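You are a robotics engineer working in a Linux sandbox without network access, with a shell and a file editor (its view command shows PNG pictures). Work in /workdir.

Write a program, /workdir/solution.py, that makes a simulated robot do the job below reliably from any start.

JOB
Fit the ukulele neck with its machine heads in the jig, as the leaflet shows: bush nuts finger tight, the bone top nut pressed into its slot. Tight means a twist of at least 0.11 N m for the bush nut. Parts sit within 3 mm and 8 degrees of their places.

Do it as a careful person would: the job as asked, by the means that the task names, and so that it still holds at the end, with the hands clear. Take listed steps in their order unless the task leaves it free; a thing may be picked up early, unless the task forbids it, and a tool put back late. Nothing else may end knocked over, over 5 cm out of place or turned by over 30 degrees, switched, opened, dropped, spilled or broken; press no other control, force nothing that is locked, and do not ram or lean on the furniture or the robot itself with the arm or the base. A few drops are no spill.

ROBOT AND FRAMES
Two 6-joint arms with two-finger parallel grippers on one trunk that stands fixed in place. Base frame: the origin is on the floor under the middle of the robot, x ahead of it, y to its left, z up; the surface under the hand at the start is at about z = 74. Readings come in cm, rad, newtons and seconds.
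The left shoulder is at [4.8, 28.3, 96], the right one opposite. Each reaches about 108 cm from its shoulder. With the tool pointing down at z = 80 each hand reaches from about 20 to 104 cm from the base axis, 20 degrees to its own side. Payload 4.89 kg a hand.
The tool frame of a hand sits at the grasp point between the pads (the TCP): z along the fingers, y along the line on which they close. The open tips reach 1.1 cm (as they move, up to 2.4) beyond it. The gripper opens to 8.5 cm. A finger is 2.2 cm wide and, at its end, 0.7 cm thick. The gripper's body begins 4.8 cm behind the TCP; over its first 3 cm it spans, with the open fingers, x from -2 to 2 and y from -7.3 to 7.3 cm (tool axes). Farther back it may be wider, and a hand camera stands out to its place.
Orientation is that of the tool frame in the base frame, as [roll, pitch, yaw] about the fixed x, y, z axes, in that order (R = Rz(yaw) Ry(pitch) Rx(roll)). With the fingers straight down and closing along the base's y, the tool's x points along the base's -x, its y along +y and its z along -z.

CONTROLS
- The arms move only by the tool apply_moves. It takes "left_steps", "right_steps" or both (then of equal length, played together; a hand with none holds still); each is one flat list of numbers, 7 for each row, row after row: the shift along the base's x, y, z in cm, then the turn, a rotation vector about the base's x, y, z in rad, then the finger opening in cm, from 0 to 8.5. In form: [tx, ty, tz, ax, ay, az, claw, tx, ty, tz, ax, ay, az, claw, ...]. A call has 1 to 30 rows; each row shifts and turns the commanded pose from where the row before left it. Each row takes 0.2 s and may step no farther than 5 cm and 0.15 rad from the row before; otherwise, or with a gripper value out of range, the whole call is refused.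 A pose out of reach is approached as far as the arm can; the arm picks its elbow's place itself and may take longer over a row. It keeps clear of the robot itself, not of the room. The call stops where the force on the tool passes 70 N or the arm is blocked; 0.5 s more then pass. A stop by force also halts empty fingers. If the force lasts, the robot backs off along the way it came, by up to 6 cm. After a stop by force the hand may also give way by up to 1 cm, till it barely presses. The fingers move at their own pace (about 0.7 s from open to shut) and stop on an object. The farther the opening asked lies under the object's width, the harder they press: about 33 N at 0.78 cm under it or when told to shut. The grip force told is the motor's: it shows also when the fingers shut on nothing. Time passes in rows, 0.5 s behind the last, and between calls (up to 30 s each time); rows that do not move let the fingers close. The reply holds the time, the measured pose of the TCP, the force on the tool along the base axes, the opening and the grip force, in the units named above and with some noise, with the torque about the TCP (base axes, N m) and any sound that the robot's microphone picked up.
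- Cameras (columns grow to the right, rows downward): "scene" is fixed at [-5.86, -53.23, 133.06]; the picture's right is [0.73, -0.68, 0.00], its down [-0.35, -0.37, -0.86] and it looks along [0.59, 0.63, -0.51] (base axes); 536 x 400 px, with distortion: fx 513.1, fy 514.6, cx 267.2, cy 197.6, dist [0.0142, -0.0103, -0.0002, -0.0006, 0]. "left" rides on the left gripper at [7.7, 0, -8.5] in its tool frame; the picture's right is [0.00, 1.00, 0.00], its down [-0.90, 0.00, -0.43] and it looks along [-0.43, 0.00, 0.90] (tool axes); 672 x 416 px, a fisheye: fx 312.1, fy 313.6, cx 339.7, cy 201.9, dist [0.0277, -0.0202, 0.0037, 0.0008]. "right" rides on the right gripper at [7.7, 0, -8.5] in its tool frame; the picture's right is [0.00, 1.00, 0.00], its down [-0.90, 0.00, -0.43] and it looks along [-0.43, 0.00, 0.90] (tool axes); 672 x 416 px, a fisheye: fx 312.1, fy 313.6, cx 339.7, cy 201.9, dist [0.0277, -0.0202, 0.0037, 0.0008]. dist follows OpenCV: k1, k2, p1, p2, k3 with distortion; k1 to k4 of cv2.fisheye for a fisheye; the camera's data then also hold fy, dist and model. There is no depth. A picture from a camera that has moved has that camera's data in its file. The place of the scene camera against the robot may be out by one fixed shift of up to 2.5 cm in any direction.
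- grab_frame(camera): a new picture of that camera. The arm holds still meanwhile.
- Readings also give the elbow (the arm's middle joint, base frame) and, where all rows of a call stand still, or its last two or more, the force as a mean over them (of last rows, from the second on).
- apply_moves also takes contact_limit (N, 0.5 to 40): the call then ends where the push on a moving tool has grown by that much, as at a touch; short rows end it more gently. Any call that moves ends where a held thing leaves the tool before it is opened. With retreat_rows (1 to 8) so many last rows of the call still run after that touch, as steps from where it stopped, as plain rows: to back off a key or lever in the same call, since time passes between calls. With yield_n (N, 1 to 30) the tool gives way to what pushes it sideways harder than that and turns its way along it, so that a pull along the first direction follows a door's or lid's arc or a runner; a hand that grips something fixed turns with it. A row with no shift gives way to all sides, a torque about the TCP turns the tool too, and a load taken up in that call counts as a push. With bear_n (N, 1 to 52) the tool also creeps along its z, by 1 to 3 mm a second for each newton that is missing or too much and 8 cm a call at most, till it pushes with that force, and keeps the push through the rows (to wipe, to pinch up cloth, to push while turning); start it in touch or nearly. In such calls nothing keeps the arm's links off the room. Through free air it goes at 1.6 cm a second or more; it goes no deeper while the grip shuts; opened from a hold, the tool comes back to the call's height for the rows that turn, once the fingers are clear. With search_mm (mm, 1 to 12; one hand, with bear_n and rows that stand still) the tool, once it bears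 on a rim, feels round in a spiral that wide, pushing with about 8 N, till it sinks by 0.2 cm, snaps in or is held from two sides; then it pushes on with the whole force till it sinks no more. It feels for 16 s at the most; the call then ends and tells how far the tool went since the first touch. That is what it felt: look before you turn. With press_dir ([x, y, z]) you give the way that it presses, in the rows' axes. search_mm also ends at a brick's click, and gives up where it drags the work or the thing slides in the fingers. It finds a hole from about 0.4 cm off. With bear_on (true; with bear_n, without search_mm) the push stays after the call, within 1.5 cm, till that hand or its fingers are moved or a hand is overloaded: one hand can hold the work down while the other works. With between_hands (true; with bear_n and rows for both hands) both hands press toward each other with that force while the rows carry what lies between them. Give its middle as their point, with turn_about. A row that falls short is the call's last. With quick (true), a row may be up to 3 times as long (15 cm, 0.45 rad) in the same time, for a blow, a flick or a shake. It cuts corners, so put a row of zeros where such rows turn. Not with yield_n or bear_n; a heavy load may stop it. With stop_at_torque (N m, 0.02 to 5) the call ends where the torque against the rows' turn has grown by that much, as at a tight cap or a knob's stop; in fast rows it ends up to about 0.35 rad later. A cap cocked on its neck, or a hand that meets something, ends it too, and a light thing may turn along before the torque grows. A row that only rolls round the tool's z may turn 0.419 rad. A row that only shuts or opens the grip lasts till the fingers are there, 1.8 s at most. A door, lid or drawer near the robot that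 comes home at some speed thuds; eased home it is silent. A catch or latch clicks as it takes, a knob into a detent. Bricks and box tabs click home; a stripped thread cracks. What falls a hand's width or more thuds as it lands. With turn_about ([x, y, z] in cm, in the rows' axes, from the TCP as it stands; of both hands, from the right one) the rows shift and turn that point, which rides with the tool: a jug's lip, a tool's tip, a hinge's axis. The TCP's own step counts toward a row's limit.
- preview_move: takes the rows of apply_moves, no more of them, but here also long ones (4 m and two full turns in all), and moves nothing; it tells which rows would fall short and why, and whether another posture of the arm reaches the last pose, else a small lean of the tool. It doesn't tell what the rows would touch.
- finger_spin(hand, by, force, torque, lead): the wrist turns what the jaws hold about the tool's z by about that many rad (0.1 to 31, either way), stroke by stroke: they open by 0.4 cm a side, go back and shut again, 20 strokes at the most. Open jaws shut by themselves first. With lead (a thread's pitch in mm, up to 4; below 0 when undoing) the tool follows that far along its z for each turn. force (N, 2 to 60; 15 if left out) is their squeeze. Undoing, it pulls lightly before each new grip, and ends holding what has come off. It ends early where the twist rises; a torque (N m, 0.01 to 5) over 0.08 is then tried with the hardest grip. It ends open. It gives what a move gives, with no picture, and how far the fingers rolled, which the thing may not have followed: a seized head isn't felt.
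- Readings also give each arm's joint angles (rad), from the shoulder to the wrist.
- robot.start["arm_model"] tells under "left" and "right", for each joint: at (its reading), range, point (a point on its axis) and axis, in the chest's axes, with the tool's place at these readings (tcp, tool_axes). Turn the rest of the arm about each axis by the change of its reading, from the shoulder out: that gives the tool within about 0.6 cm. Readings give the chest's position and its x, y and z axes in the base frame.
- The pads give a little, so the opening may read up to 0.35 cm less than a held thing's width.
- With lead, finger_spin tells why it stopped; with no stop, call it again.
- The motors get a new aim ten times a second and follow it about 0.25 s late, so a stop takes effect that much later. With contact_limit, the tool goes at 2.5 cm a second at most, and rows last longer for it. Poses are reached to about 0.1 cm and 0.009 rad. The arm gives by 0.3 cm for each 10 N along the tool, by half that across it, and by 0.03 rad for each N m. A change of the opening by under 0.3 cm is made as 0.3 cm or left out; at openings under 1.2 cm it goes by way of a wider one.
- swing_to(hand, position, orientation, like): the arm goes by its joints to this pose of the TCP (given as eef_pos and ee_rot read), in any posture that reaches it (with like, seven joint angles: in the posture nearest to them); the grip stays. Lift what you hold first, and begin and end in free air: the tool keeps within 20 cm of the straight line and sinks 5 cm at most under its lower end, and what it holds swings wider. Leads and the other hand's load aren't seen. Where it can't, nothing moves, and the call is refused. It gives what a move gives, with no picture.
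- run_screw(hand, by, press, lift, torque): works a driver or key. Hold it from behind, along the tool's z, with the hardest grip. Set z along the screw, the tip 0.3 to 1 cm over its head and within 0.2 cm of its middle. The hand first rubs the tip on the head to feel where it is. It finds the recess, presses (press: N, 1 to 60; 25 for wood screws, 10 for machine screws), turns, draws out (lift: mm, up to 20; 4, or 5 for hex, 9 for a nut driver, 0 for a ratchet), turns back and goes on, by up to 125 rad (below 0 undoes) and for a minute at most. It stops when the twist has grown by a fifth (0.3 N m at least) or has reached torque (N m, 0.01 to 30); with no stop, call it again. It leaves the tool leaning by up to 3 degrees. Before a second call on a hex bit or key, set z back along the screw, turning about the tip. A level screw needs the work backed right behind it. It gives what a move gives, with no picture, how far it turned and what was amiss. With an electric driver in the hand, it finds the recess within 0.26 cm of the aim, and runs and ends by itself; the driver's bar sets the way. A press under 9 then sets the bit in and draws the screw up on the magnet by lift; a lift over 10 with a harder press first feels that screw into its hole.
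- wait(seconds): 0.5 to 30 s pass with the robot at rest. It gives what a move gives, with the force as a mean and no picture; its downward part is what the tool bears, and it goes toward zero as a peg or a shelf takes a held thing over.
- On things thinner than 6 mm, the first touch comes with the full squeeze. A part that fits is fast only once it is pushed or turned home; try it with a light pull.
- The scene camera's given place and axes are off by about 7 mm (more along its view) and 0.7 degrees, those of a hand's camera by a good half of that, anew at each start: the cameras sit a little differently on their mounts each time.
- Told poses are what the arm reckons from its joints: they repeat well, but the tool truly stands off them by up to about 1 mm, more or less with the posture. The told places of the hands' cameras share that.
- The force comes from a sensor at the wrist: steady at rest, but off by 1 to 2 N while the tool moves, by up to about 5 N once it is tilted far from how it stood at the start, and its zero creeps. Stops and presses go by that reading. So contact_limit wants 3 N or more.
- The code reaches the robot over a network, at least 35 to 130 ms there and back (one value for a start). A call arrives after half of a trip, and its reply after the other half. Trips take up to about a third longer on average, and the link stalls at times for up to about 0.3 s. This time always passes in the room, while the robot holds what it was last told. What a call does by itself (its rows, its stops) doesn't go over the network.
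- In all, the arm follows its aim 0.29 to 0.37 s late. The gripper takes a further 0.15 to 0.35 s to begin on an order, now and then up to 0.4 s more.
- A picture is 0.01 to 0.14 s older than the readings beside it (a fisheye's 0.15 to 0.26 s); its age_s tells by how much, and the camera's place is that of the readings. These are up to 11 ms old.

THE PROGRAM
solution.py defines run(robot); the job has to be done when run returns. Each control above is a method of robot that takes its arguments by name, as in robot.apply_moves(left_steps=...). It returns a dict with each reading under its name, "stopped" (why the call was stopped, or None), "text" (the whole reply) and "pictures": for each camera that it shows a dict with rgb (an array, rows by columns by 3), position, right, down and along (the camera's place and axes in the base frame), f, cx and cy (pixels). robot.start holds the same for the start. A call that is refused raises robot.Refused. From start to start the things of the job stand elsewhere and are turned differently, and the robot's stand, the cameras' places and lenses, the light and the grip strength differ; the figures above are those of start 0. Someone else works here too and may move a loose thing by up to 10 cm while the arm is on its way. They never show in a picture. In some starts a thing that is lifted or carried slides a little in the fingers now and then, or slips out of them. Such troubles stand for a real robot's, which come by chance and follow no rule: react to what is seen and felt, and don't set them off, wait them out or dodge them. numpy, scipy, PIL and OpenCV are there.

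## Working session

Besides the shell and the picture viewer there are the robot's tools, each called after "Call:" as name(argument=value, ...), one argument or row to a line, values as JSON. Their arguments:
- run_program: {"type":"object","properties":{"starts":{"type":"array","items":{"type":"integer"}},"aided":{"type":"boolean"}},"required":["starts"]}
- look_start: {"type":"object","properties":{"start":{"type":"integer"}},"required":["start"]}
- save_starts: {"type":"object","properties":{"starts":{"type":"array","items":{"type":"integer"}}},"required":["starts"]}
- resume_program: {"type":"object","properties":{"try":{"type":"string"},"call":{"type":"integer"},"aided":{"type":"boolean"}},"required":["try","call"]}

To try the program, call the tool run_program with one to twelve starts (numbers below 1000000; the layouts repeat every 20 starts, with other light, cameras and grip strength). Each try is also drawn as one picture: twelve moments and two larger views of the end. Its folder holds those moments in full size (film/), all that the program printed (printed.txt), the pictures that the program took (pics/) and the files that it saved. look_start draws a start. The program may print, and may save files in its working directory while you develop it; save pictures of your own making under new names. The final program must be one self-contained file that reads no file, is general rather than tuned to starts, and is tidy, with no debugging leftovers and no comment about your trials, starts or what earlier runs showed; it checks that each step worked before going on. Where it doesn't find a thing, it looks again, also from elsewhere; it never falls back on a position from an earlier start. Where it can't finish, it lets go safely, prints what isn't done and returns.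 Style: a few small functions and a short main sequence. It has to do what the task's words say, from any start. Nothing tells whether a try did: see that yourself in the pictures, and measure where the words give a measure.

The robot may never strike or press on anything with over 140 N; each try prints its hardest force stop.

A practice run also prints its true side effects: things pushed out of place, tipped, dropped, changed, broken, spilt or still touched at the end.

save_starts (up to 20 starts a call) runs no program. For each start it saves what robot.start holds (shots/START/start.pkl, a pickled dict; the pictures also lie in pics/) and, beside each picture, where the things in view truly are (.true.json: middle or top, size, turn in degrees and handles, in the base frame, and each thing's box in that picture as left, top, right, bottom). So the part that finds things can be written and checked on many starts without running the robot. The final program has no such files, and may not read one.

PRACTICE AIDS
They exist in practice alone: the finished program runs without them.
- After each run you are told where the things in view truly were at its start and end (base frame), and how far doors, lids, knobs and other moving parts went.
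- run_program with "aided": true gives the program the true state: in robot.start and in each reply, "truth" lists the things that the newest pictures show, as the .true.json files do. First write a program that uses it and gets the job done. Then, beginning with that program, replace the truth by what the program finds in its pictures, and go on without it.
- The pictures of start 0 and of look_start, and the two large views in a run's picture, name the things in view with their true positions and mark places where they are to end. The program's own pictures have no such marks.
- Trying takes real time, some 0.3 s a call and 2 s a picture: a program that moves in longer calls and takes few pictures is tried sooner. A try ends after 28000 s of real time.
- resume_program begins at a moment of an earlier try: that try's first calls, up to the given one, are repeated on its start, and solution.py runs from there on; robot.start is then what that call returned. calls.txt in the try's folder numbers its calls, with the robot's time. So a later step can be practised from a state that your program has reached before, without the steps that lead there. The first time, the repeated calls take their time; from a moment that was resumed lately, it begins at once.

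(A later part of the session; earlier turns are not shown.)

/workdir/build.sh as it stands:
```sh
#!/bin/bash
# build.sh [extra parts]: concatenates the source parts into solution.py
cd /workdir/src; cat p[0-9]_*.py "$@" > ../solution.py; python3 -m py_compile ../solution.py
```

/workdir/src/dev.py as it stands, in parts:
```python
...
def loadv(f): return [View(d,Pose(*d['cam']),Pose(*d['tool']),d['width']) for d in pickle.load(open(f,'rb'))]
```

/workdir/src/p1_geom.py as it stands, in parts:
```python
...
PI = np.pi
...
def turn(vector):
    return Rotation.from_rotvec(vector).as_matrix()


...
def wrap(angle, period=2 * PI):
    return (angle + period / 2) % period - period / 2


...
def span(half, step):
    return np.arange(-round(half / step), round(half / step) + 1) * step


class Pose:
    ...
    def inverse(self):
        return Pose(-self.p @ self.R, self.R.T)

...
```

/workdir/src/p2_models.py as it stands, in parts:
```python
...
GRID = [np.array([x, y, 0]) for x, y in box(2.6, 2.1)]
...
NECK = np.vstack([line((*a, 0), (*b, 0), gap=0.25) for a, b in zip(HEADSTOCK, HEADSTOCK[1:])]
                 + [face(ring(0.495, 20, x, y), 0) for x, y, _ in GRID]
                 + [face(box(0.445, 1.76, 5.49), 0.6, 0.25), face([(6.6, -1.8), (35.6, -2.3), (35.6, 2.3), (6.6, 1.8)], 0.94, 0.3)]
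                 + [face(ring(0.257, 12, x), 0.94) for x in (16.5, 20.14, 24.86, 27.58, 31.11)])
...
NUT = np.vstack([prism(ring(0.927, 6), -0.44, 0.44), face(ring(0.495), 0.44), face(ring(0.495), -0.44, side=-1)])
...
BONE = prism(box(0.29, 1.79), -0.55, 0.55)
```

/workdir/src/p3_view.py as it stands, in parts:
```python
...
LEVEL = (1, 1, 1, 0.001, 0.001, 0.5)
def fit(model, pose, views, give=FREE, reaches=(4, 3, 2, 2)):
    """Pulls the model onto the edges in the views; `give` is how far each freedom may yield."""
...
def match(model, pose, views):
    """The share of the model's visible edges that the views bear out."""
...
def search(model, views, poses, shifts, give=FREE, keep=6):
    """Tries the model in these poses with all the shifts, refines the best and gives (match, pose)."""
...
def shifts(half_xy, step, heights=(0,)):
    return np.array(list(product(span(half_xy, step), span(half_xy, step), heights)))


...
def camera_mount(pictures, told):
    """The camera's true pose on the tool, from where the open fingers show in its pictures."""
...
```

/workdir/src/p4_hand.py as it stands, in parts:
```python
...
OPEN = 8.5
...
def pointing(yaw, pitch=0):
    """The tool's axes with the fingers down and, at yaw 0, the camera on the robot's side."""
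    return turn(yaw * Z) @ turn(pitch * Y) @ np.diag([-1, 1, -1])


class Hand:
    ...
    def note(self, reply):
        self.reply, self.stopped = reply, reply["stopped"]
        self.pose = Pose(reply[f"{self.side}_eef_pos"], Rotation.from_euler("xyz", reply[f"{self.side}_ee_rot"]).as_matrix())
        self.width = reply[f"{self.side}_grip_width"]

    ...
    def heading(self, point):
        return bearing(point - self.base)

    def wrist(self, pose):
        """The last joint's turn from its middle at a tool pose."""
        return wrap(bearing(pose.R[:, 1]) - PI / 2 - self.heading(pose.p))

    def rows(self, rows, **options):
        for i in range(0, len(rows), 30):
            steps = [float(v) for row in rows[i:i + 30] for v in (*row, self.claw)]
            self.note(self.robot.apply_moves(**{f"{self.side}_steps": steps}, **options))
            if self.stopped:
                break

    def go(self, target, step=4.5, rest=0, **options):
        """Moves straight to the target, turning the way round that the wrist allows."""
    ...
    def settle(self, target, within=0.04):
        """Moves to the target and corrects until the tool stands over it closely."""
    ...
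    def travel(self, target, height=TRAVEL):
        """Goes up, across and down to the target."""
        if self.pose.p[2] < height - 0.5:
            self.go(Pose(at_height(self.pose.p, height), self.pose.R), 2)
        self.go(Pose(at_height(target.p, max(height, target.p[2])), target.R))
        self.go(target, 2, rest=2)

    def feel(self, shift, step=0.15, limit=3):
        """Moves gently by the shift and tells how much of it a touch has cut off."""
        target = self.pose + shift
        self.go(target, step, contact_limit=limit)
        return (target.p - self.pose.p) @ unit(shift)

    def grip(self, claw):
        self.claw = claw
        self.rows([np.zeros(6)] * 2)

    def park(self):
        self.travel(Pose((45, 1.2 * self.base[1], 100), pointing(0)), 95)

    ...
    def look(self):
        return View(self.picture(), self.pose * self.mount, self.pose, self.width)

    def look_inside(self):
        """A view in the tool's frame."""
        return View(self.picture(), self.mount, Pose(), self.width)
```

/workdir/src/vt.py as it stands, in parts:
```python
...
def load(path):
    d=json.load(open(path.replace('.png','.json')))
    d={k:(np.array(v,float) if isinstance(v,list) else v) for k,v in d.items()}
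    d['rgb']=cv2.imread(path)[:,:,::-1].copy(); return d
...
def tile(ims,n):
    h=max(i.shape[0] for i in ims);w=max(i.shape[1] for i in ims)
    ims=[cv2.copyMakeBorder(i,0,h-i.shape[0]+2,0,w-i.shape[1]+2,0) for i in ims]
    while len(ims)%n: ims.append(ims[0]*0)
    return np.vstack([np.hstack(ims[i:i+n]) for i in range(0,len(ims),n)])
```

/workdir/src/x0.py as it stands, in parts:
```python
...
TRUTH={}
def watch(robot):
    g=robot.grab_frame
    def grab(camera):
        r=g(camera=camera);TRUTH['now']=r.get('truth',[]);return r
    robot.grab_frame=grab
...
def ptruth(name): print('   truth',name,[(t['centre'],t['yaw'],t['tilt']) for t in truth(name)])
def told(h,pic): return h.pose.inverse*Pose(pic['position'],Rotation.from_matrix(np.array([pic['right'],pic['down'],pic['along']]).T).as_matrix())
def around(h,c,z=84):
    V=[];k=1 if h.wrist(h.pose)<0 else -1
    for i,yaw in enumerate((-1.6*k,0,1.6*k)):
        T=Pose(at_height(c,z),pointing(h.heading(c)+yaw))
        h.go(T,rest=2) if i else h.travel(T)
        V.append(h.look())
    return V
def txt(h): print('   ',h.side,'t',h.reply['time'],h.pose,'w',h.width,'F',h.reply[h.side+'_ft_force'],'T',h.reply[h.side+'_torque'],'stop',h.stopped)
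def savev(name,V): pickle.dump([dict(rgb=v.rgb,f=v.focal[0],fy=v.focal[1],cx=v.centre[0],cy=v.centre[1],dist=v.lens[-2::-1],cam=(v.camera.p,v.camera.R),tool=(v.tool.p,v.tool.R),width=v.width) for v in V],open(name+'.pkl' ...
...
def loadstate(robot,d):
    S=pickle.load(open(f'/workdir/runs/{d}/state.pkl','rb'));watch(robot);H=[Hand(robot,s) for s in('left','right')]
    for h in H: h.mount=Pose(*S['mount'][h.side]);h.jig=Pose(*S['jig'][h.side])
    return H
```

View /workdir/start0/pics/000_scene.png

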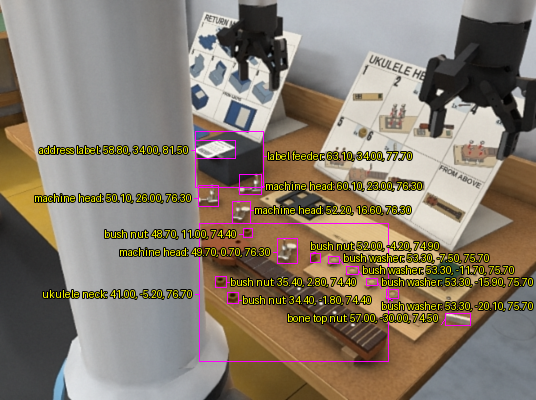

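```bash
cd /workdir; cat > src/x3.py <<'EOF'
def run(robot):
    L,R=loadstate(robot,'021_start20');S=pickle.load(open('/workdir/runs/021_start20/state.pkl','rb'));N=Pose(*S['neck'])
    h=L
    for k,(x,y) in enumerate(((48.7,11.0),)):
        c=np.array([x,y,74.44]);h.claw=OPEN;V=around(h,c);q,P=search(NUT,V,[Pose(c,turn(a*Z)) for a in span(.5,.1)],shifts(.4,.1),LEVEL);print('nut',q,P)
        P=Pose(P.p,turn(wrap(P.yaw,PI/3)*Z))
        T=Pose(P.p+(2.42-.1)*Z,pointing(P.yaw));h.claw=3;h.go(T+2*Z);h.settle(T+2*Z,.08);f=h.feel(-2*Z,.3);h.grip(0)
        held=h.pose.inverse*P;held.p[1]=0;G=Pose(N(GRID[k]),P.R)+(.2+.44)*Z
        h.go(h.pose+8*Z,1.5);h.travel(G*held.inverse+3*Z,86);v=h.look_inside();savev(f'n{k}',[v]);q,held2=search(NUT,[v],[held],shifts(0,1),(.1,.002,.002,.001,.001,.001));print('  in hand',f,h.width,held,held2,q)
        T=G*held.inverse;h.settle(T+2.2*Z);h.feel(-1.4*Z,.2);h.settle(T+.8*Z);print('  feel',h.feel(-1*Z,.05),(h.pose*held).p-G.p,h.reply['left_ft_force']);h.look();ptruth('bush nut')
        for i in range(3):
            r=robot.finger_spin(hand=h.side,by=12,force=15,torque=.16,lead=1.0);h.note(r);print(r['text'][:1200]);print([k for k in r if k!='truth']);print((h.pose*held).p-G.p);h.look();ptruth('bush nut')
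EOF
./build.sh x0.py x3.py
```

```text
(no output)
```

Call:
resume_program(
  try="021_start20",
  call=281,
  aided=true,
)

```text
start 20: the program ran to its end; ended at 669 s after 35 calls; force stops 0; side effects: none; picture: runs/022_start20/film.png
truly, at the start (base frame, cm): ukulele neck middle [41.0, -5.2, 76.7], turned -90.0 degrees; machine head middle [60.1, 23.1, 76.3], turned 54.0 degrees; bush washer middle [53.3, -7.5, 75.7], turned -90.0 degrees; machine head middle [52.2, 16.7, 76.3], turned -58.0 degrees; bush washer middle [53.3, -11.7, 75.7], turned -90.0 degrees; machine head middle [50.1, 26.0, 76.3], turned 55.0 degrees; bush washer middle [53.3, -15.9, 75.7], turned -90.0 degrees; machine head middle [49.7, 0.7, 76.3], turned -60.0 degrees; bush washer middle [53.3, -20.1, 75.7], turned -90.0 degrees; bush nut middle [34.4, -1.8, 74.4], turned -151.0 degrees; bush nut middle [35.4, 2.8, 74.4], turned -4.0 degrees; bush nut middle [48.7, 11.0, 74.4], turned -80.0 degrees; bush nut middle [52.0, -4.2, 74.9], turned -76.0 degrees; bone top nut middle [57.0, -30.0, 74.5], turned -153.0 degrees; address label middle [58.8, 34.0, 81.5], turned -90.0 degrees; back plate middle [62.0, -48.0, 74.8], turned -90.0 degrees
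truly, at the end (base frame, cm): ukulele neck middle [64.0, -5.2, 77.5], turned -90.0 degrees; machine head middle [67.5, 12.1, 77.5], turned -89.0 degrees; bush washer middle [61.9, 12.2, 77.8], turned -90.0 degrees; machine head middle [60.5, 7.2, 77.5], turned 90.0 degrees; bush washer middle [61.9, 7.0, 77.8], turned -90.0 degrees; machine head middle [67.5, 6.8, 77.5], turned -90.0 degrees; bush washer middle [66.1, 7.1, 77.8], turned -89.0 degrees; machine head middle [60.5, 12.4, 77.5], turned 88.0 degrees; bush washer middle [66.1, 12.3, 77.8], turned -89.0 degrees; bush nut middle [34.4, -1.8, 74.4], turned -151.0 degrees; bush nut middle [35.4, 2.8, 74.4], turned -4.0 degrees; bush nut middle [61.9, 12.2, 78.3], turned 19.0 degrees; bush nut middle [52.0, -4.2, 74.9], turned -76.0 degrees; bone top nut middle [57.0, -30.0, 74.5], turned -153.0 degrees; label feeder middle [63.1, 34.0, 77.7], turned -90.0 degrees; new board middle [52.5, -50.0, 75.2], turned -90.0 degrees
 -1.543]
left_elbow: [27.91, 34.99, 131.69]
right_eef_pos: [45.0, -50.46, 100.03]
right_ee_rot: [-3.138, -0.005, 3.138]
right_ft_force: [0.0, 0.0, 0.0]
right_mean force: [0.06, -0.12, 0.16]
right_torque: [0.0, -0.01, -0.01]
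right_grip_width: 8.53
right_gripper_force: 0.0
right_joint angles: [-0.552, -0.218, 0.0, 2.135, 1.913, 1.578, -0.548]
right_elbow: [-1.5, -36.6, 137.5]
chest position: [-0.01, -0.01, 96.0]
chest axes: [[1.0, 0.0, 0.0], [0.0, 1.0, 0.0], [0.0, 0.0, 1.0]]
fingers rolled: 12.008
strokes: 5
['stopped', 'text', 'time', 'left_eef_pos', 'left_ee_rot', 'left_ft_force', 'left_mean force', 'left_torque', 'left_grip_width', 'left_gripper_force', 'left_joint angles', 'left_elbow', 'right_eef_pos', 'right_ee_rot', 'right_ft_force', 'right_mean force', 'right_torque', 'right_grip_width', 'right_gripper_force', 'right_joint angles', 'right_elbow', 'chest position', 'chest axes', 'fingers rolled', 'strokes', 'pictures']
[0.095 0.038 0.402]
   truth bush nut [([34.4, -1.8, 74.4], -151.0, 0), ([35.4, 2.8, 74.4], -4.0, 0), ([61.9, 12.2, 78.5], -14.0, 0), ([52.0, -4.2, 74.9], -76.0, 38)]
time: 669.3
left_eef_pos: [61.81, 12.22, 80.8]
left_ee_rot: [3.122, 0.01, 1.895]
left_ft_force: [-0.7, 0.7, -0.3]
left_mean force: [-0.55, 0.9, -0.05]
left_torque: [-0.1, -0.1, -0.02]
left_grip_width: 2.51
left_gripper_force: 0.1
left_joint angles: [0.278, 0.569, 0.0, 1.761, 2.353, 1.573, -0.969]
left_elbow: [27.8, 35.01, 131.81]
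right_eef_pos: [45.0, -50.46, 100.03]
right_ee_rot: [-3.138, -0.005, 3.138]
right_ft_force: [-0.1, -0.2, 0.2]
right_mean force: [0.0, -0.16, 0.17]
right_torque: [0.01, -0.02, 0.0]
right_grip_width: 8.53
right_gripper_force: 0.0
right_joint angles: [-0.552, -0.218, 0.0, 2.135, 1.913, 1.578, -0.548]
right_elbow: [-1.5, -36.6, 137.5]
chest position: [-0.01, -0.01, 96.0]
chest axes: [[1.0, 0.0, 0.0], [0.0, 1.0, 0.0], [0.0, 0.0, 1.0]]
fingers rolled: 12.008
strokes: 5
['stopped', 'text', 'time', 'left_eef_pos', 'left_ee_rot', 'left_ft_force', 'left_mean force', 'left_torque', 'left_grip_width', 'left_gripper_force', 'left_joint angles', 'left_elbow', 'right_eef_pos', 'right_ee_rot', 'right_ft_force', 'right_mean force', 'right_torque', 'right_grip_width', 'right_gripper_force', 'right_joint angles', 'right_elbow', 'chest position', 'chest axes', 'fingers rolled', 'strokes', 'pictures']
[-0.007  0.022  0.282]
   truth bush nut [([34.4, -1.8, 74.4], -151.0, 0), ([35.4, 2.8, 74.4], -4.0, 0), ([61.9, 12.2, 78.3], 19.0, 0), ([52.0, -4.2, 74.9], -76.0, 38)]
```

```bash
cd /workdir; grep -v -E "^(right_|chest|left_(elbow|joint|gripper)|\['stopped)" runs/022_start20/printed.txt | cut -c1-260; tail -12 runs/022_start20/calls.txt | cut -c1-250; ls runs/022_start20/pics
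```

```text
nut 0.815201383579426 <[48.74 10.97 74.41] yaw 10.2 tilt 0.0>
  in hand -0.029999999999986135 1.61 <[0.01 0.   2.23] yaw -179.9 tilt 179.7> <[0.02 0.   2.23] yaw -179.9 tilt 179.7> 0.4314995143545836
  feel 0.7599999999992451 [-0.     0.021  0.591] [-1.1, 1.1, 0.9]
   truth bush nut [([34.4, -1.8, 74.4], -151.0, 0), ([35.4, 2.8, 74.4], -4.0, 0), ([61.9, 12.2, 78.9], -80.0, 0), ([52.0, -4.2, 74.9], -76.0, 38)]
time: 565.9
left_eef_pos: [61.9, 12.28, 80.97]
left_ee_rot: [-3.136, -0.007, 0.749]
left_ft_force: [-0.9, 1.3, 0.3]
left_mean force: [-0.76, 1.05, 0.14]
left_torque: [-0.19, -0.12, -0.02]
left_grip_width: 2.51
fingers rolled: 12.008
strokes: 5
[0.043 0.107 0.452]
   truth bush nut [([34.4, -1.8, 74.4], -151.0, 0), ([35.4, 2.8, 74.4], -4.0, 0), ([61.9, 12.2, 78.7], -46.0, 0), ([52.0, -4.2, 74.9], -76.0, 38)]
time: 616.6
left_eef_pos: [61.93, 12.22, 80.92]
left_ee_rot: [3.131, -0.007, 1.32]
left_ft_force: [-0.9, 0.9, 0.3]
left_mean force: [-0.93, 0.77, 0.13]
left_torque: [-0.11, -0.15, -0.01]
left_grip_width: 2.51
fingers rolled: 12.008
strokes: 5
[0.095 0.038 0.402]
   truth bush nut [([34.4, -1.8, 74.4], -151.0, 0), ([35.4, 2.8, 74.4], -4.0, 0), ([61.9, 12.2, 78.5], -14.0, 0), ([52.0, -4.2, 74.9], -76.0, 38)]
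time: 669.3
left_eef_pos: [61.81, 12.22, 80.8]
left_ee_rot: [3.122, 0.01, 1.895]
left_ft_force: [-0.7, 0.7, -0.3]
left_mean force: [-0.55, 0.9, -0.05]
left_torque: [-0.1, -0.1, -0.02]
left_grip_width: 2.51
fingers rolled: 12.008
strokes: 5
[-0.007  0.022  0.282]
   truth bush nut [([34.4, -1.8, 74.4], -151.0, 0), ([35.4, 2.8, 74.4], -4.0, 0), ([61.9, 12.2, 78.3], 19.0, 0), ([52.0, -4.2, 74.9], -76.0, 38)]
305 516.3 s apply_moves
306 517.5 s apply_moves
307 519.8 s apply_moves
308 521.1 s apply_moves
309 523.6 s apply_moves
310 523.6 s grab_frame
311 565.9 s finger_spin
312 566.0 s grab_frame
313 616.6 s finger_spin
314 616.6 s grab_frame
315 669.3 s finger_spin
316 669.4 s grab_frame
328_left.json
328_left.png
332_left.json
332_left.png
334_left.json
334_left.png
337_left.json
337_left.png
346_left.json
346_left.png
359_left.json
359_left.png
362_left.json
362_left.png
365_left.json
365_left.png
368_left.json
368_left.png
```

```bash
cd /workdir; cat > src/x3.py <<'EOF'
def say(h,r):
    h.note(r);print('   ',[l for l in r['text'].split('\n') if not l.startswith(('left_','right_','chest'))],r['stopped']);txt(h)
def run(robot):
    L,R=loadstate(robot,'021_start20');S=pickle.load(open('/workdir/runs/021_start20/state.pkl','rb'));N=Pose(*S['neck'])
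    h=L;h.claw=2.5;h.settle(h.pose-.3*Z if 0 else Pose(N(GRID[0])+(.64+2.2)*Z,pointing(h.heading(h.pose.p)+h.wrist(h.pose))));txt(h)
    for i in range(2):
        r=robot.finger_spin(hand=h.side,by=12,force=15,torque=.16,lead=1.0);say(h,r);h.look();ptruth('bush nut')
    h.go(h.pose+6*Z,1)
    for k,(x,y) in ((1,(34.4,-1.8)),):
        c=np.array([x,y,74.44]);h.claw=OPEN;V=around(h,c);q,P=search(NUT,V,[Pose(c,turn(a*Z)) for a in span(.5,.1)],shifts(.4,.1),LEVEL);print('nut',q,P)
        P=Pose(P.p,turn(wrap(P.yaw,PI/3)*Z))
        T=Pose(P.p+(2.42-.1)*Z,pointing(P.yaw));h.claw=3;h.go(T+2*Z);h.settle(T+2*Z,.08);f=h.feel(-2*Z,.3);h.grip(0)
        held=h.pose.inverse*P;held.p[1]=0;G=Pose(N(GRID[k]),P.R)+(.2+.44)*Z
        h.go(h.pose+8*Z,1.5);h.travel(G*held.inverse+3*Z,86);v=h.look_inside();savev(f'n{k}',[v]);q,held2=search(NUT,[v],[held],shifts(0,1),(.1,.002,.002,.001,.001,.001));print('  in hand',f,h.width,held,held2,q)
        T=G*held.inverse+.06*Y;h.settle(T+2.2*Z);h.feel(-1.4*Z,.2);h.settle(T+.8*Z);print('  feel',h.feel(-1*Z,.05),(h.pose*held).p-G.p,h.reply['left_ft_force']);h.look();ptruth('bush nut')
        for i in range(3):
            r=robot.finger_spin(hand=h.side,by=31,force=15,torque=.16,lead=1.0);say(h,r);print((h.pose*held).p-G.p);h.look();ptruth('bush nut')
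EOF
./build.sh x0.py x3.py
```

```text
(no output)
```

Call:
resume_program(
  try="022_start20",
  call=316,
  aided=true,
)

```text
start 20: the program ran to its end; ended at 915 s after 37 calls; force stops 0; side effects: none; picture: runs/023_start20/film.png
truly, at the start (base frame, cm): ukulele neck middle [41.0, -5.2, 76.7], turned -90.0 degrees; machine head middle [60.1, 23.1, 76.3], turned 54.0 degrees; bush washer middle [53.3, -7.5, 75.7], turned -90.0 degrees; machine head middle [52.2, 16.7, 76.3], turned -58.0 degrees; bush washer middle [53.3, -11.7, 75.7], turned -90.0 degrees; machine head middle [50.1, 26.0, 76.3], turned 55.0 degrees; bush washer middle [53.3, -15.9, 75.7], turned -90.0 degrees; machine head middle [49.7, 0.7, 76.3], turned -60.0 degrees; bush washer middle [53.3, -20.1, 75.7], turned -90.0 degrees; bush nut middle [34.4, -1.8, 74.4], turned -151.0 degrees; bush nut middle [35.4, 2.8, 74.4], turned -4.0 degrees; bush nut middle [48.7, 11.0, 74.4], turned -80.0 degrees; bush nut middle [52.0, -4.2, 74.9], turned -76.0 degrees; bone top nut middle [57.0, -30.0, 74.5], turned -153.0 degrees; address label middle [58.8, 34.0, 81.5], turned -90.0 degrees; back plate middle [62.0, -48.0, 74.8], turned -90.0 degrees
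truly, at the end (base frame, cm): ukulele neck middle [64.2, -5.1, 77.5], turned -89.0 degrees; machine head middle [67.5, 12.1, 77.5], turned -90.0 degrees; bush washer middle [61.8, 12.2, 77.8], turned -89.0 degrees; machine head middle [60.5, 7.2, 77.5], turned 89.0 degrees; bush washer middle [61.9, 7.0, 77.8], turned -89.0 degrees; machine head middle [67.5, 6.9, 77.5], turned -90.0 degrees; bush washer middle [66.1, 7.1, 77.8], turned -89.0 degrees; machine head middle [60.4, 12.4, 77.5], turned 90.0 degrees; bush washer middle [66.0, 12.3, 77.8], turned -88.0 degrees; bush nut middle [61.9, 7.0, 78.3], turned -165.0 degrees; bush nut middle [35.4, 2.8, 74.4], turned -4.0 degrees; bush nut middle [61.9, 12.2, 78.3], turned -100.0 degrees; bush nut middle [52.0, -4.2, 74.9], turned -76.0 degrees; bone top nut middle [57.0, -30.0, 74.5], turned -153.0 degrees; leaflet middle [85.8, -0.8, 87.3], turned -99.0 degrees; neck stand middle [41.0, -6.8, 74.8], turned -90.0 degrees
o the torque asked for'] the twist at the wrist rose to the torque asked for
    left t 695.7 <[61.82 12.17 80.55] yaw 174.6 tilt 179.7> w 2.51 F [-0.5, 1.0, 0.1] T [-0.15, -0.07, -0.02] stop the twist at the wrist rose to the torque asked for
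   truth bush nut [([34.4, -1.8, 74.4], -151.0, 0), ([35.4, 2.8, 74.4], -4.0, 0), ([61.9, 12.2, 78.3], -96.0, 0), ([52.0, -4.2, 74.9], -76.0, 38)]
    ['time: 708.2', 'fingers rolled: 0.0', 'strokes: 2', 'stopped: the twist at the wrist rose to the torque asked for'] the twist at the wrist rose to the torque asked for
    left t 708.2 <[61.81 12.18 80.56] yaw 170.3 tilt 179.7> w 2.51 F [-0.7, 1.3, 0.1] T [-0.18, -0.09, -0.01] stop the twist at the wrist rose to the torque asked for
   truth bush nut [([34.4, -1.8, 74.4], -151.0, 0), ([35.4, 2.8, 74.4], -4.0, 0), ([61.9, 12.2, 78.3], -101.0, 0), ([52.0, -4.2, 74.9], -76.0, 38)]
nut 0.7654646088577302 <[34.36 -1.77 74.4 ] yaw 0.2 tilt 0.0>
  in hand -0.04999999999997216 1.61 <[0.01 0.   2.27] yaw -180.0 tilt 179.6> <[0.04 0.   2.27] yaw -180.0 tilt 179.6> 0.3915918651448581
  feel 0.7099999999992836 [0.012 0.028 0.58 ] [-0.9, 1.2, 0.4]
   truth bush nut [([61.9, 7.0, 78.9], -149.0, 0), ([35.4, 2.8, 74.4], -4.0, 0), ([61.9, 12.2, 78.3], -101.0, 0), ([52.0, -4.2, 74.9], -76.0, 38)]
    ['time: 816.1', 'fingers rolled: 18.675', 'strokes: 7'] None
    left t 816.1 <[61.84  6.99 80.96] yaw 10.6 tilt 179.9> w 2.51 F [-0.2, 1.3, 0.3] T [-0.21, -0.03, 0.0] stop None
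[-0.008 -0.007  0.4  ]
   truth bush nut [([61.9, 7.0, 78.6], -139.0, 0), ([35.4, 2.8, 74.4], -4.0, 0), ([61.9, 12.2, 78.3], -101.0, 0), ([52.0, -4.2, 74.9], -76.0, 38)]
    ['time: 879.9', 'fingers rolled: 15.708', 'strokes: 6'] None
    left t 879.9 <[61.88  6.98 80.82] yaw 11.2 tilt 179.4> w 2.51 F [0.0, 1.2, 0.4] T [-0.18, -0.01, -0.01] stop None
[0.016 0.003 0.26 ]
   truth bush nut [([61.9, 7.0, 78.4], 41.0, 0), ([35.4, 2.8, 74.4], -4.0, 0), ([61.9, 12.2, 78.3], -101.0, 0), ([52.0, -4.2, 74.9], -76.0, 38)]
    ['time: 915.0', 'fingers rolled: 3.473', 'strokes: 4', 'stopped: the twist at the wrist rose to the torque asked for'] the twist at the wrist rose to the torque asked for
    left t 915.0 <[61.83  6.98 80.78] yaw 165.6 tilt 179.4> w 2.51 F [-0.2, 0.9, 0.7] T [-0.14, -0.04, -0.01] stop the twist at the wrist rose to the torque asked for
[-0.068 -0.008  0.22 ]
   truth bush nut [([61.9, 7.0, 78.3], -165.0, 0), ([35.4, 2.8, 74.4], -4.0, 0), ([61.9, 12.2, 78.3], -100.0, 0), ([52.0, -4.2, 74.9], -76.0, 38)]
```

```bash
cd /workdir
cat > src/x3.py <<'EOF'
def say(h,r):
    h.note(r);print('   ',[l for l in r['text'].split('\n') if not l.startswith(('left_','right_','chest'))],r['stopped']);txt(h)
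def run(robot):
    L,R=loadstate(robot,'021_start20');S=pickle.load(open('/workdir/runs/021_start20/state.pkl','rb'));N=Pose(*S['neck'])
    h=L;h.claw=2.5;h.go(h.pose+6*Z,1);h.claw=OPEN;h.park()
    h=R;V=around(h,N((6,0,0)),86);N=fit(NECK,N,V);print('neck',h.jig.inverse*N,match(NECK,N,V));savev('neck',V)
    c=np.array([57,-30,74.55]);V=around(h,c);savev('bone',V);q,P=search(BONE,V,[Pose(c,turn(a*Z)) for a in span(1.5,.1)],shifts(.4,.1),LEVEL);print('bone',q,P)
    g=Pose((0,0,.55-.38+2.42),pointing(PI/2));G=N*Pose((6.28,0,.85))
    T=P*g
    if abs(h.wrist(T))>2: P=P*Pose(R=turn(PI*Z));T=P*g
    print(h.wrist(T),h.wrist(G*g))
    h.claw=2.2;h.go(T+2*Z);h.settle(T+2*Z,.08);f=h.feel(-2*Z,.3);h.grip(0)
    held=h.pose.inverse*P;held.p[1]=0;held.R=g.inverse.R
    h.go(h.pose+8*Z,1.5);h.travel(G*held.inverse+3*Z,86);v=h.look_inside();savev(f'b',[v]);q,held2=search(BONE,[v],[held],shifts(0,1),(.1,.002,.1,.001,.1,.001));print('  in hand',f,h.width,held,held2,q)
    T=G*held.inverse;h.settle(T+1*Z,.025);h.look();print('  feel',h.feel(-1.1*Z,.05),N.inverse*h.pose*held,h.reply['right_ft_force']);h.look();ptruth('bone')
    for n in (8,16,28):
        h.rows([np.zeros(6)]*8,bear_n=n);say(h,h.reply);print(N.inverse*h.pose*held);h.look();ptruth('bone');ptruth('neck')
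    h.grip(2.2);h.go(h.pose+5*Z,1);h.claw=OPEN
    V=around(h,N((6,0,0)),84);savev('done',V);N=fit(NECK,N,V);print('neck',h.jig.inverse*N,match(NECK,N,V));B=fit(BONE,G,V);print(N.inverse*B,match(BONE,B,V));ptruth('bone')
EOF
./build.sh x0.py x3.py; tail -1 runs/023_start20/calls.txt
```

```text
353 915.0 s grab_frame
```

Call:
resume_program(
  try="023_start20",
  call=353,
  aided=true,
)

```text
start 20: the program ran to its end; ended at 998 s after 50 calls; force stops 0; side effects: none; picture: runs/024_start20/film.png
truly, at the start (base frame, cm): ukulele neck middle [41.0, -5.2, 76.7], turned -90.0 degrees; machine head middle [60.1, 23.1, 76.3], turned 54.0 degrees; bush washer middle [53.3, -7.5, 75.7], turned -90.0 degrees; machine head middle [52.2, 16.7, 76.3], turned -58.0 degrees; bush washer middle [53.3, -11.7, 75.7], turned -90.0 degrees; machine head middle [50.1, 26.0, 76.3], turned 55.0 degrees; bush washer middle [53.3, -15.9, 75.7], turned -90.0 degrees; machine head middle [49.7, 0.7, 76.3], turned -60.0 degrees; bush washer middle [53.3, -20.1, 75.7], turned -90.0 degrees; bush nut middle [34.4, -1.8, 74.4], turned -151.0 degrees; bush nut middle [35.4, 2.8, 74.4], turned -4.0 degrees; bush nut middle [48.7, 11.0, 74.4], turned -80.0 degrees; bush nut middle [52.0, -4.2, 74.9], turned -76.0 degrees; bone top nut middle [57.0, -30.0, 74.5], turned -153.0 degrees; address label middle [58.8, 34.0, 81.5], turned -90.0 degrees; back plate middle [62.0, -48.0, 74.8], turned -90.0 degrees
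truly, at the end (base frame, cm): ukulele neck middle [64.2, -5.1, 77.5], turned -89.0 degrees; machine head middle [67.5, 12.1, 77.5], turned -90.0 degrees; bush washer middle [61.8, 12.2, 77.8], turned -89.0 degrees; machine head middle [60.5, 7.2, 77.5], turned 89.0 degrees; bush washer middle [61.9, 7.0, 77.8], turned -89.0 degrees; machine head middle [67.5, 6.9, 77.5], turned -90.0 degrees; bush washer middle [66.1, 7.1, 77.8], turned -89.0 degrees; machine head middle [60.4, 12.4, 77.5], turned 90.0 degrees; bush washer middle [66.0, 12.3, 77.8], turned -88.0 degrees; bush nut middle [61.9, 7.0, 78.3], turned -165.0 degrees; bush nut middle [35.4, 2.8, 74.4], turned -4.0 degrees; bush nut middle [61.9, 12.2, 78.3], turned -100.0 degrees; bush nut middle [52.0, -4.2, 74.9], turned -76.0 degrees; bone top nut middle [64.1, 3.4, 78.6], turned 91.0 degrees; leaflet middle [85.8, -0.8, 87.3], turned -99.0 degrees; fittings board middle [51.5, -16.5, 74.8], turned -90.0 degrees
truly, parts that move: blue mailer right outer wall turns from 90 (shut) to 0 (open) degrees: -0 at the start, -0 to -0 on the way, -0 at the end
neck <[-0.01 -0.05  2.47] yaw 1.0 tilt 1.3> 0.5424642774295543
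bone 0.7179454435106698 <[ 57.   -29.97  74.55] yaw 26.8 tilt 0.0>
1.8063546170212552 -0.645268807151806
  in hand 0.02000000000000023 0.56 <[-0.05  0.    2.54] yaw -90.0 tilt 180.0> <[-0.07 -0.    2.54] yaw -90.0 tilt 177.3> 0.534862604494604
  feel 0.18999999999982498 <[ 6.28 -0.    0.96] yaw -0.1 tilt 0.1> [-0.2, -0.4, 1.1]
   truth bone [([64.0, 3.3, 78.7], 91.0, 2)]
    ['time: 975.5', "right joints allow a turn about the tool's z of: [2.443, -3.491]"] None
    right t 975.5 <[63.97  3.39 81.17] yaw -179.0 tilt 178.6> w 0.56 F [-1.6, -1.4, 8.1] T [0.04, 0.0, 0.01] stop None
<[6.25 0.06 0.93] yaw -0.1 tilt 0.1>
   truth bone [([64.1, 3.4, 78.7], 91.0, 2)]
   truth neck [([64.2, -5.1, 77.5], -89.0, 0)]
    ['time: 977.9', "right joints allow a turn about the tool's z of: [2.443, -3.491]", 'heard: snap'] None
    right t 977.9 <[63.99  3.37 81.11] yaw -179.0 tilt 179.0> w 0.56 F [-3.2, -2.2, 14.4] T [-0.09, 0.23, 0.0] stop None
<[6.27 0.06 0.87] yaw -0.1 tilt 0.3>
   truth bone [([64.1, 3.4, 78.6], 91.0, 1)]
   truth neck [([64.2, -5.1, 77.5], -89.0, 0)]
    ['time: 980.3', "right joints allow a turn about the tool's z of: [2.443, -3.491]"] None
    right t 980.3 <[63.99  3.38 81.09] yaw -179.0 tilt 179.1> w 0.56 F [-6.0, -4.0, 26.4] T [-0.2, 0.41, -0.01] stop None
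<[6.27 0.05 0.85] yaw -0.1 tilt 0.5>
   truth bone [([64.1, 3.4, 78.6], 91.0, 1)]
   truth neck [([64.2, -5.1, 77.5], -89.0, 0)]
neck <[-0.01 -0.07  2.47] yaw 1.1 tilt 1.3> 0.5110930762156584
<[6.34 0.04 0.83] yaw -0.1 tilt 6.3> 0.6543816739118061
   truth bone [([64.1, 3.4, 78.6], 91.0, 0)]
```

```bash
cd /workdir; head -5 runs/021_start20/printed.txt | cut -c1-250; cat > /tmp/a.py <<'EOF'
import sys;sys.path.insert(0,'/workdir/src')
exec(open('/workdir/src/dev.py').read())
V=loadv('/workdir/runs/024_start20/done.pkl')
cv2.imwrite('/workdir/v/a.png',tile([cv2.resize(v.rgb[:,:,::-1].astype(np.uint8),None,fx=1.2,fy=1.2) for v in V[:2]],2))
EOF
python3 /tmp/a.py
```

```text
0.0
neck <[ 0.03 -0.03  2.48] yaw -0.1 tilt 0.0> 0.6307124385159241
   truth neck [([64.0, -5.2, 77.5], -90.0, 0)]
washer 0.7844169621731408 <[53.3  -7.5  75.61] yaw 0.0 tilt 1.5>
  in hand -0.07999999999995829 1.77 <[-0.01  0.    2.09] yaw -179.7 tilt 179.8> <[-0.02 -0.    2.09] yaw -179.7 tilt 179.8> 0.37851942905122715
```

View /workdir/v/a.png

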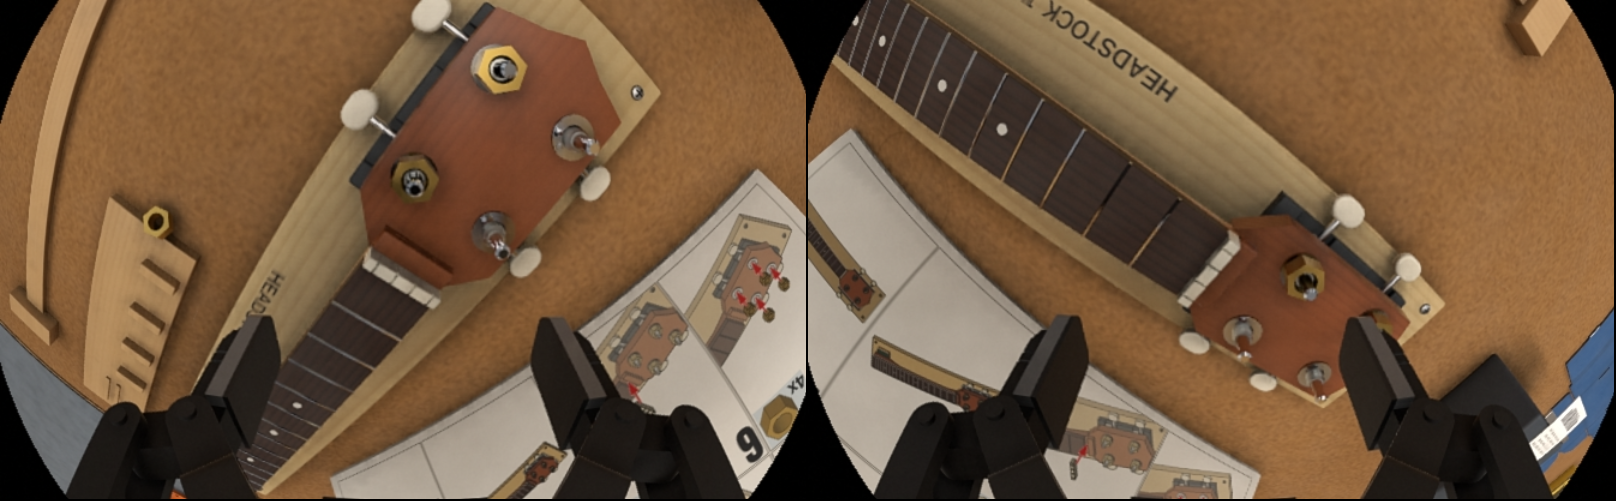

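```bash
cd /workdir
cat > /tmp/a.py <<'EOF'
import sys;sys.path.insert(0,'/workdir/src')
exec(open('/workdir/src/dev.py').read())
ims=[]
for s in range(20):
    im=cv2.resize(cv2.imread(f'/workdir/shots/{s}/pics/000_right.png'),None,fx=.58,fy=.58,interpolation=cv2.INTER_AREA);cv2.putText(im,str(s),(3,15),0,.6,(0,255,255),2);ims.append(im)
cv2.imwrite('/workdir/v/a.png',tile(ims,4))
EOF
python3 /tmp/a.py
```

```text
(no output)
```

View /workdir/v/a.png

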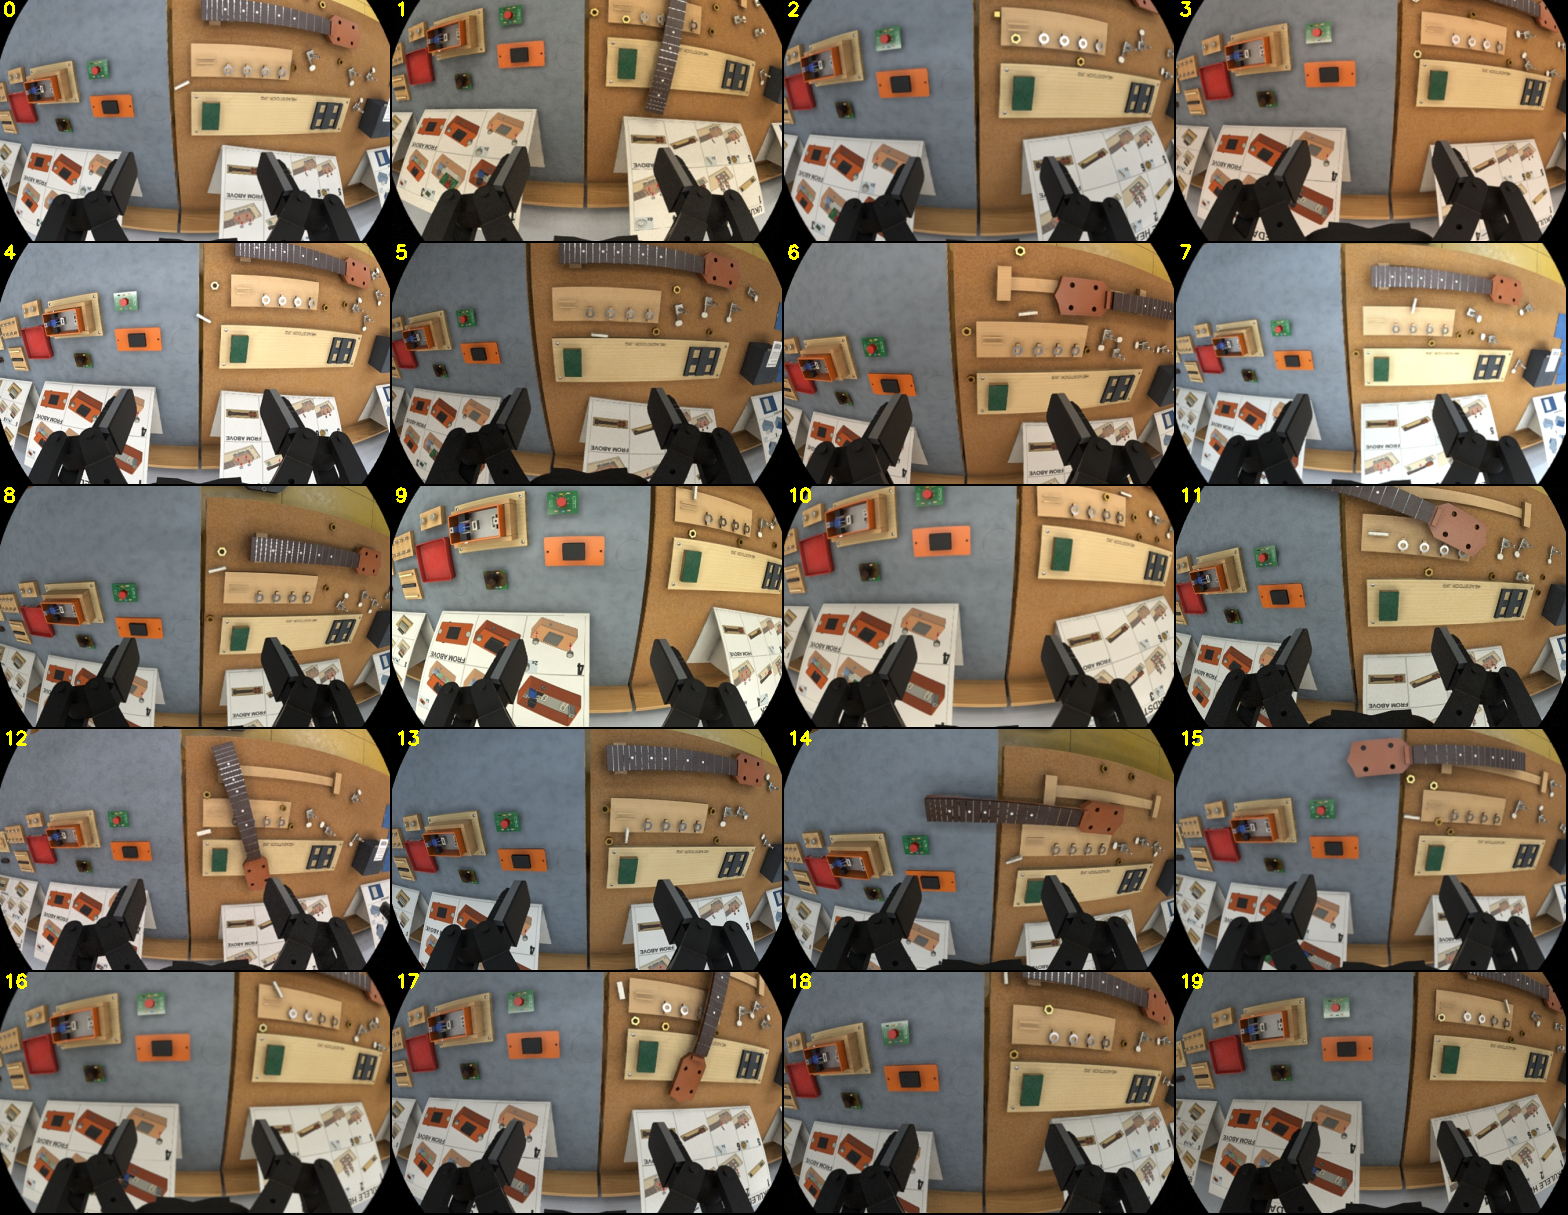

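```bash
cd /workdir; cat > src/x4.py <<'EOF'
def run(robot):
    watch(robot);L,R=Hand(robot,'left'),Hand(robot,'right');A=[];TR={};M={}
    R.park()
    for h,ys in ((L,(42,24,6)),(R,(-34,-18,-2))):
        pic=robot.start['pictures'][h.side];h.mount=told(Hand(robot,h.side),pic);V=[]
        for x,y in [(48,y) for y in ys]+[(68,y) for y in ys[::-1]]:
            h.travel(Pose((x,y,94),pointing(0,.2)),94);V.append(h.look())
            for t in TRUTH['now']: TR[(t['name'],round(t['centre'][0]),round(t['centre'][1]))]=t
        q,m=camera_mount([dict(pic,rgb=v.rgb) for v in V]+[pic],h.mount);h.mount=m;print(q);M[h.side]=(m.p,m.R)
        for v in V: v.camera=v.tool*m
        A+=V;h.park()
    savev('survey',A);pickle.dump((list(TR.values()),M),open('truth.pkl','wb'))
EOF
./build.sh x0.py x4.py
```

```text
(no output)
```

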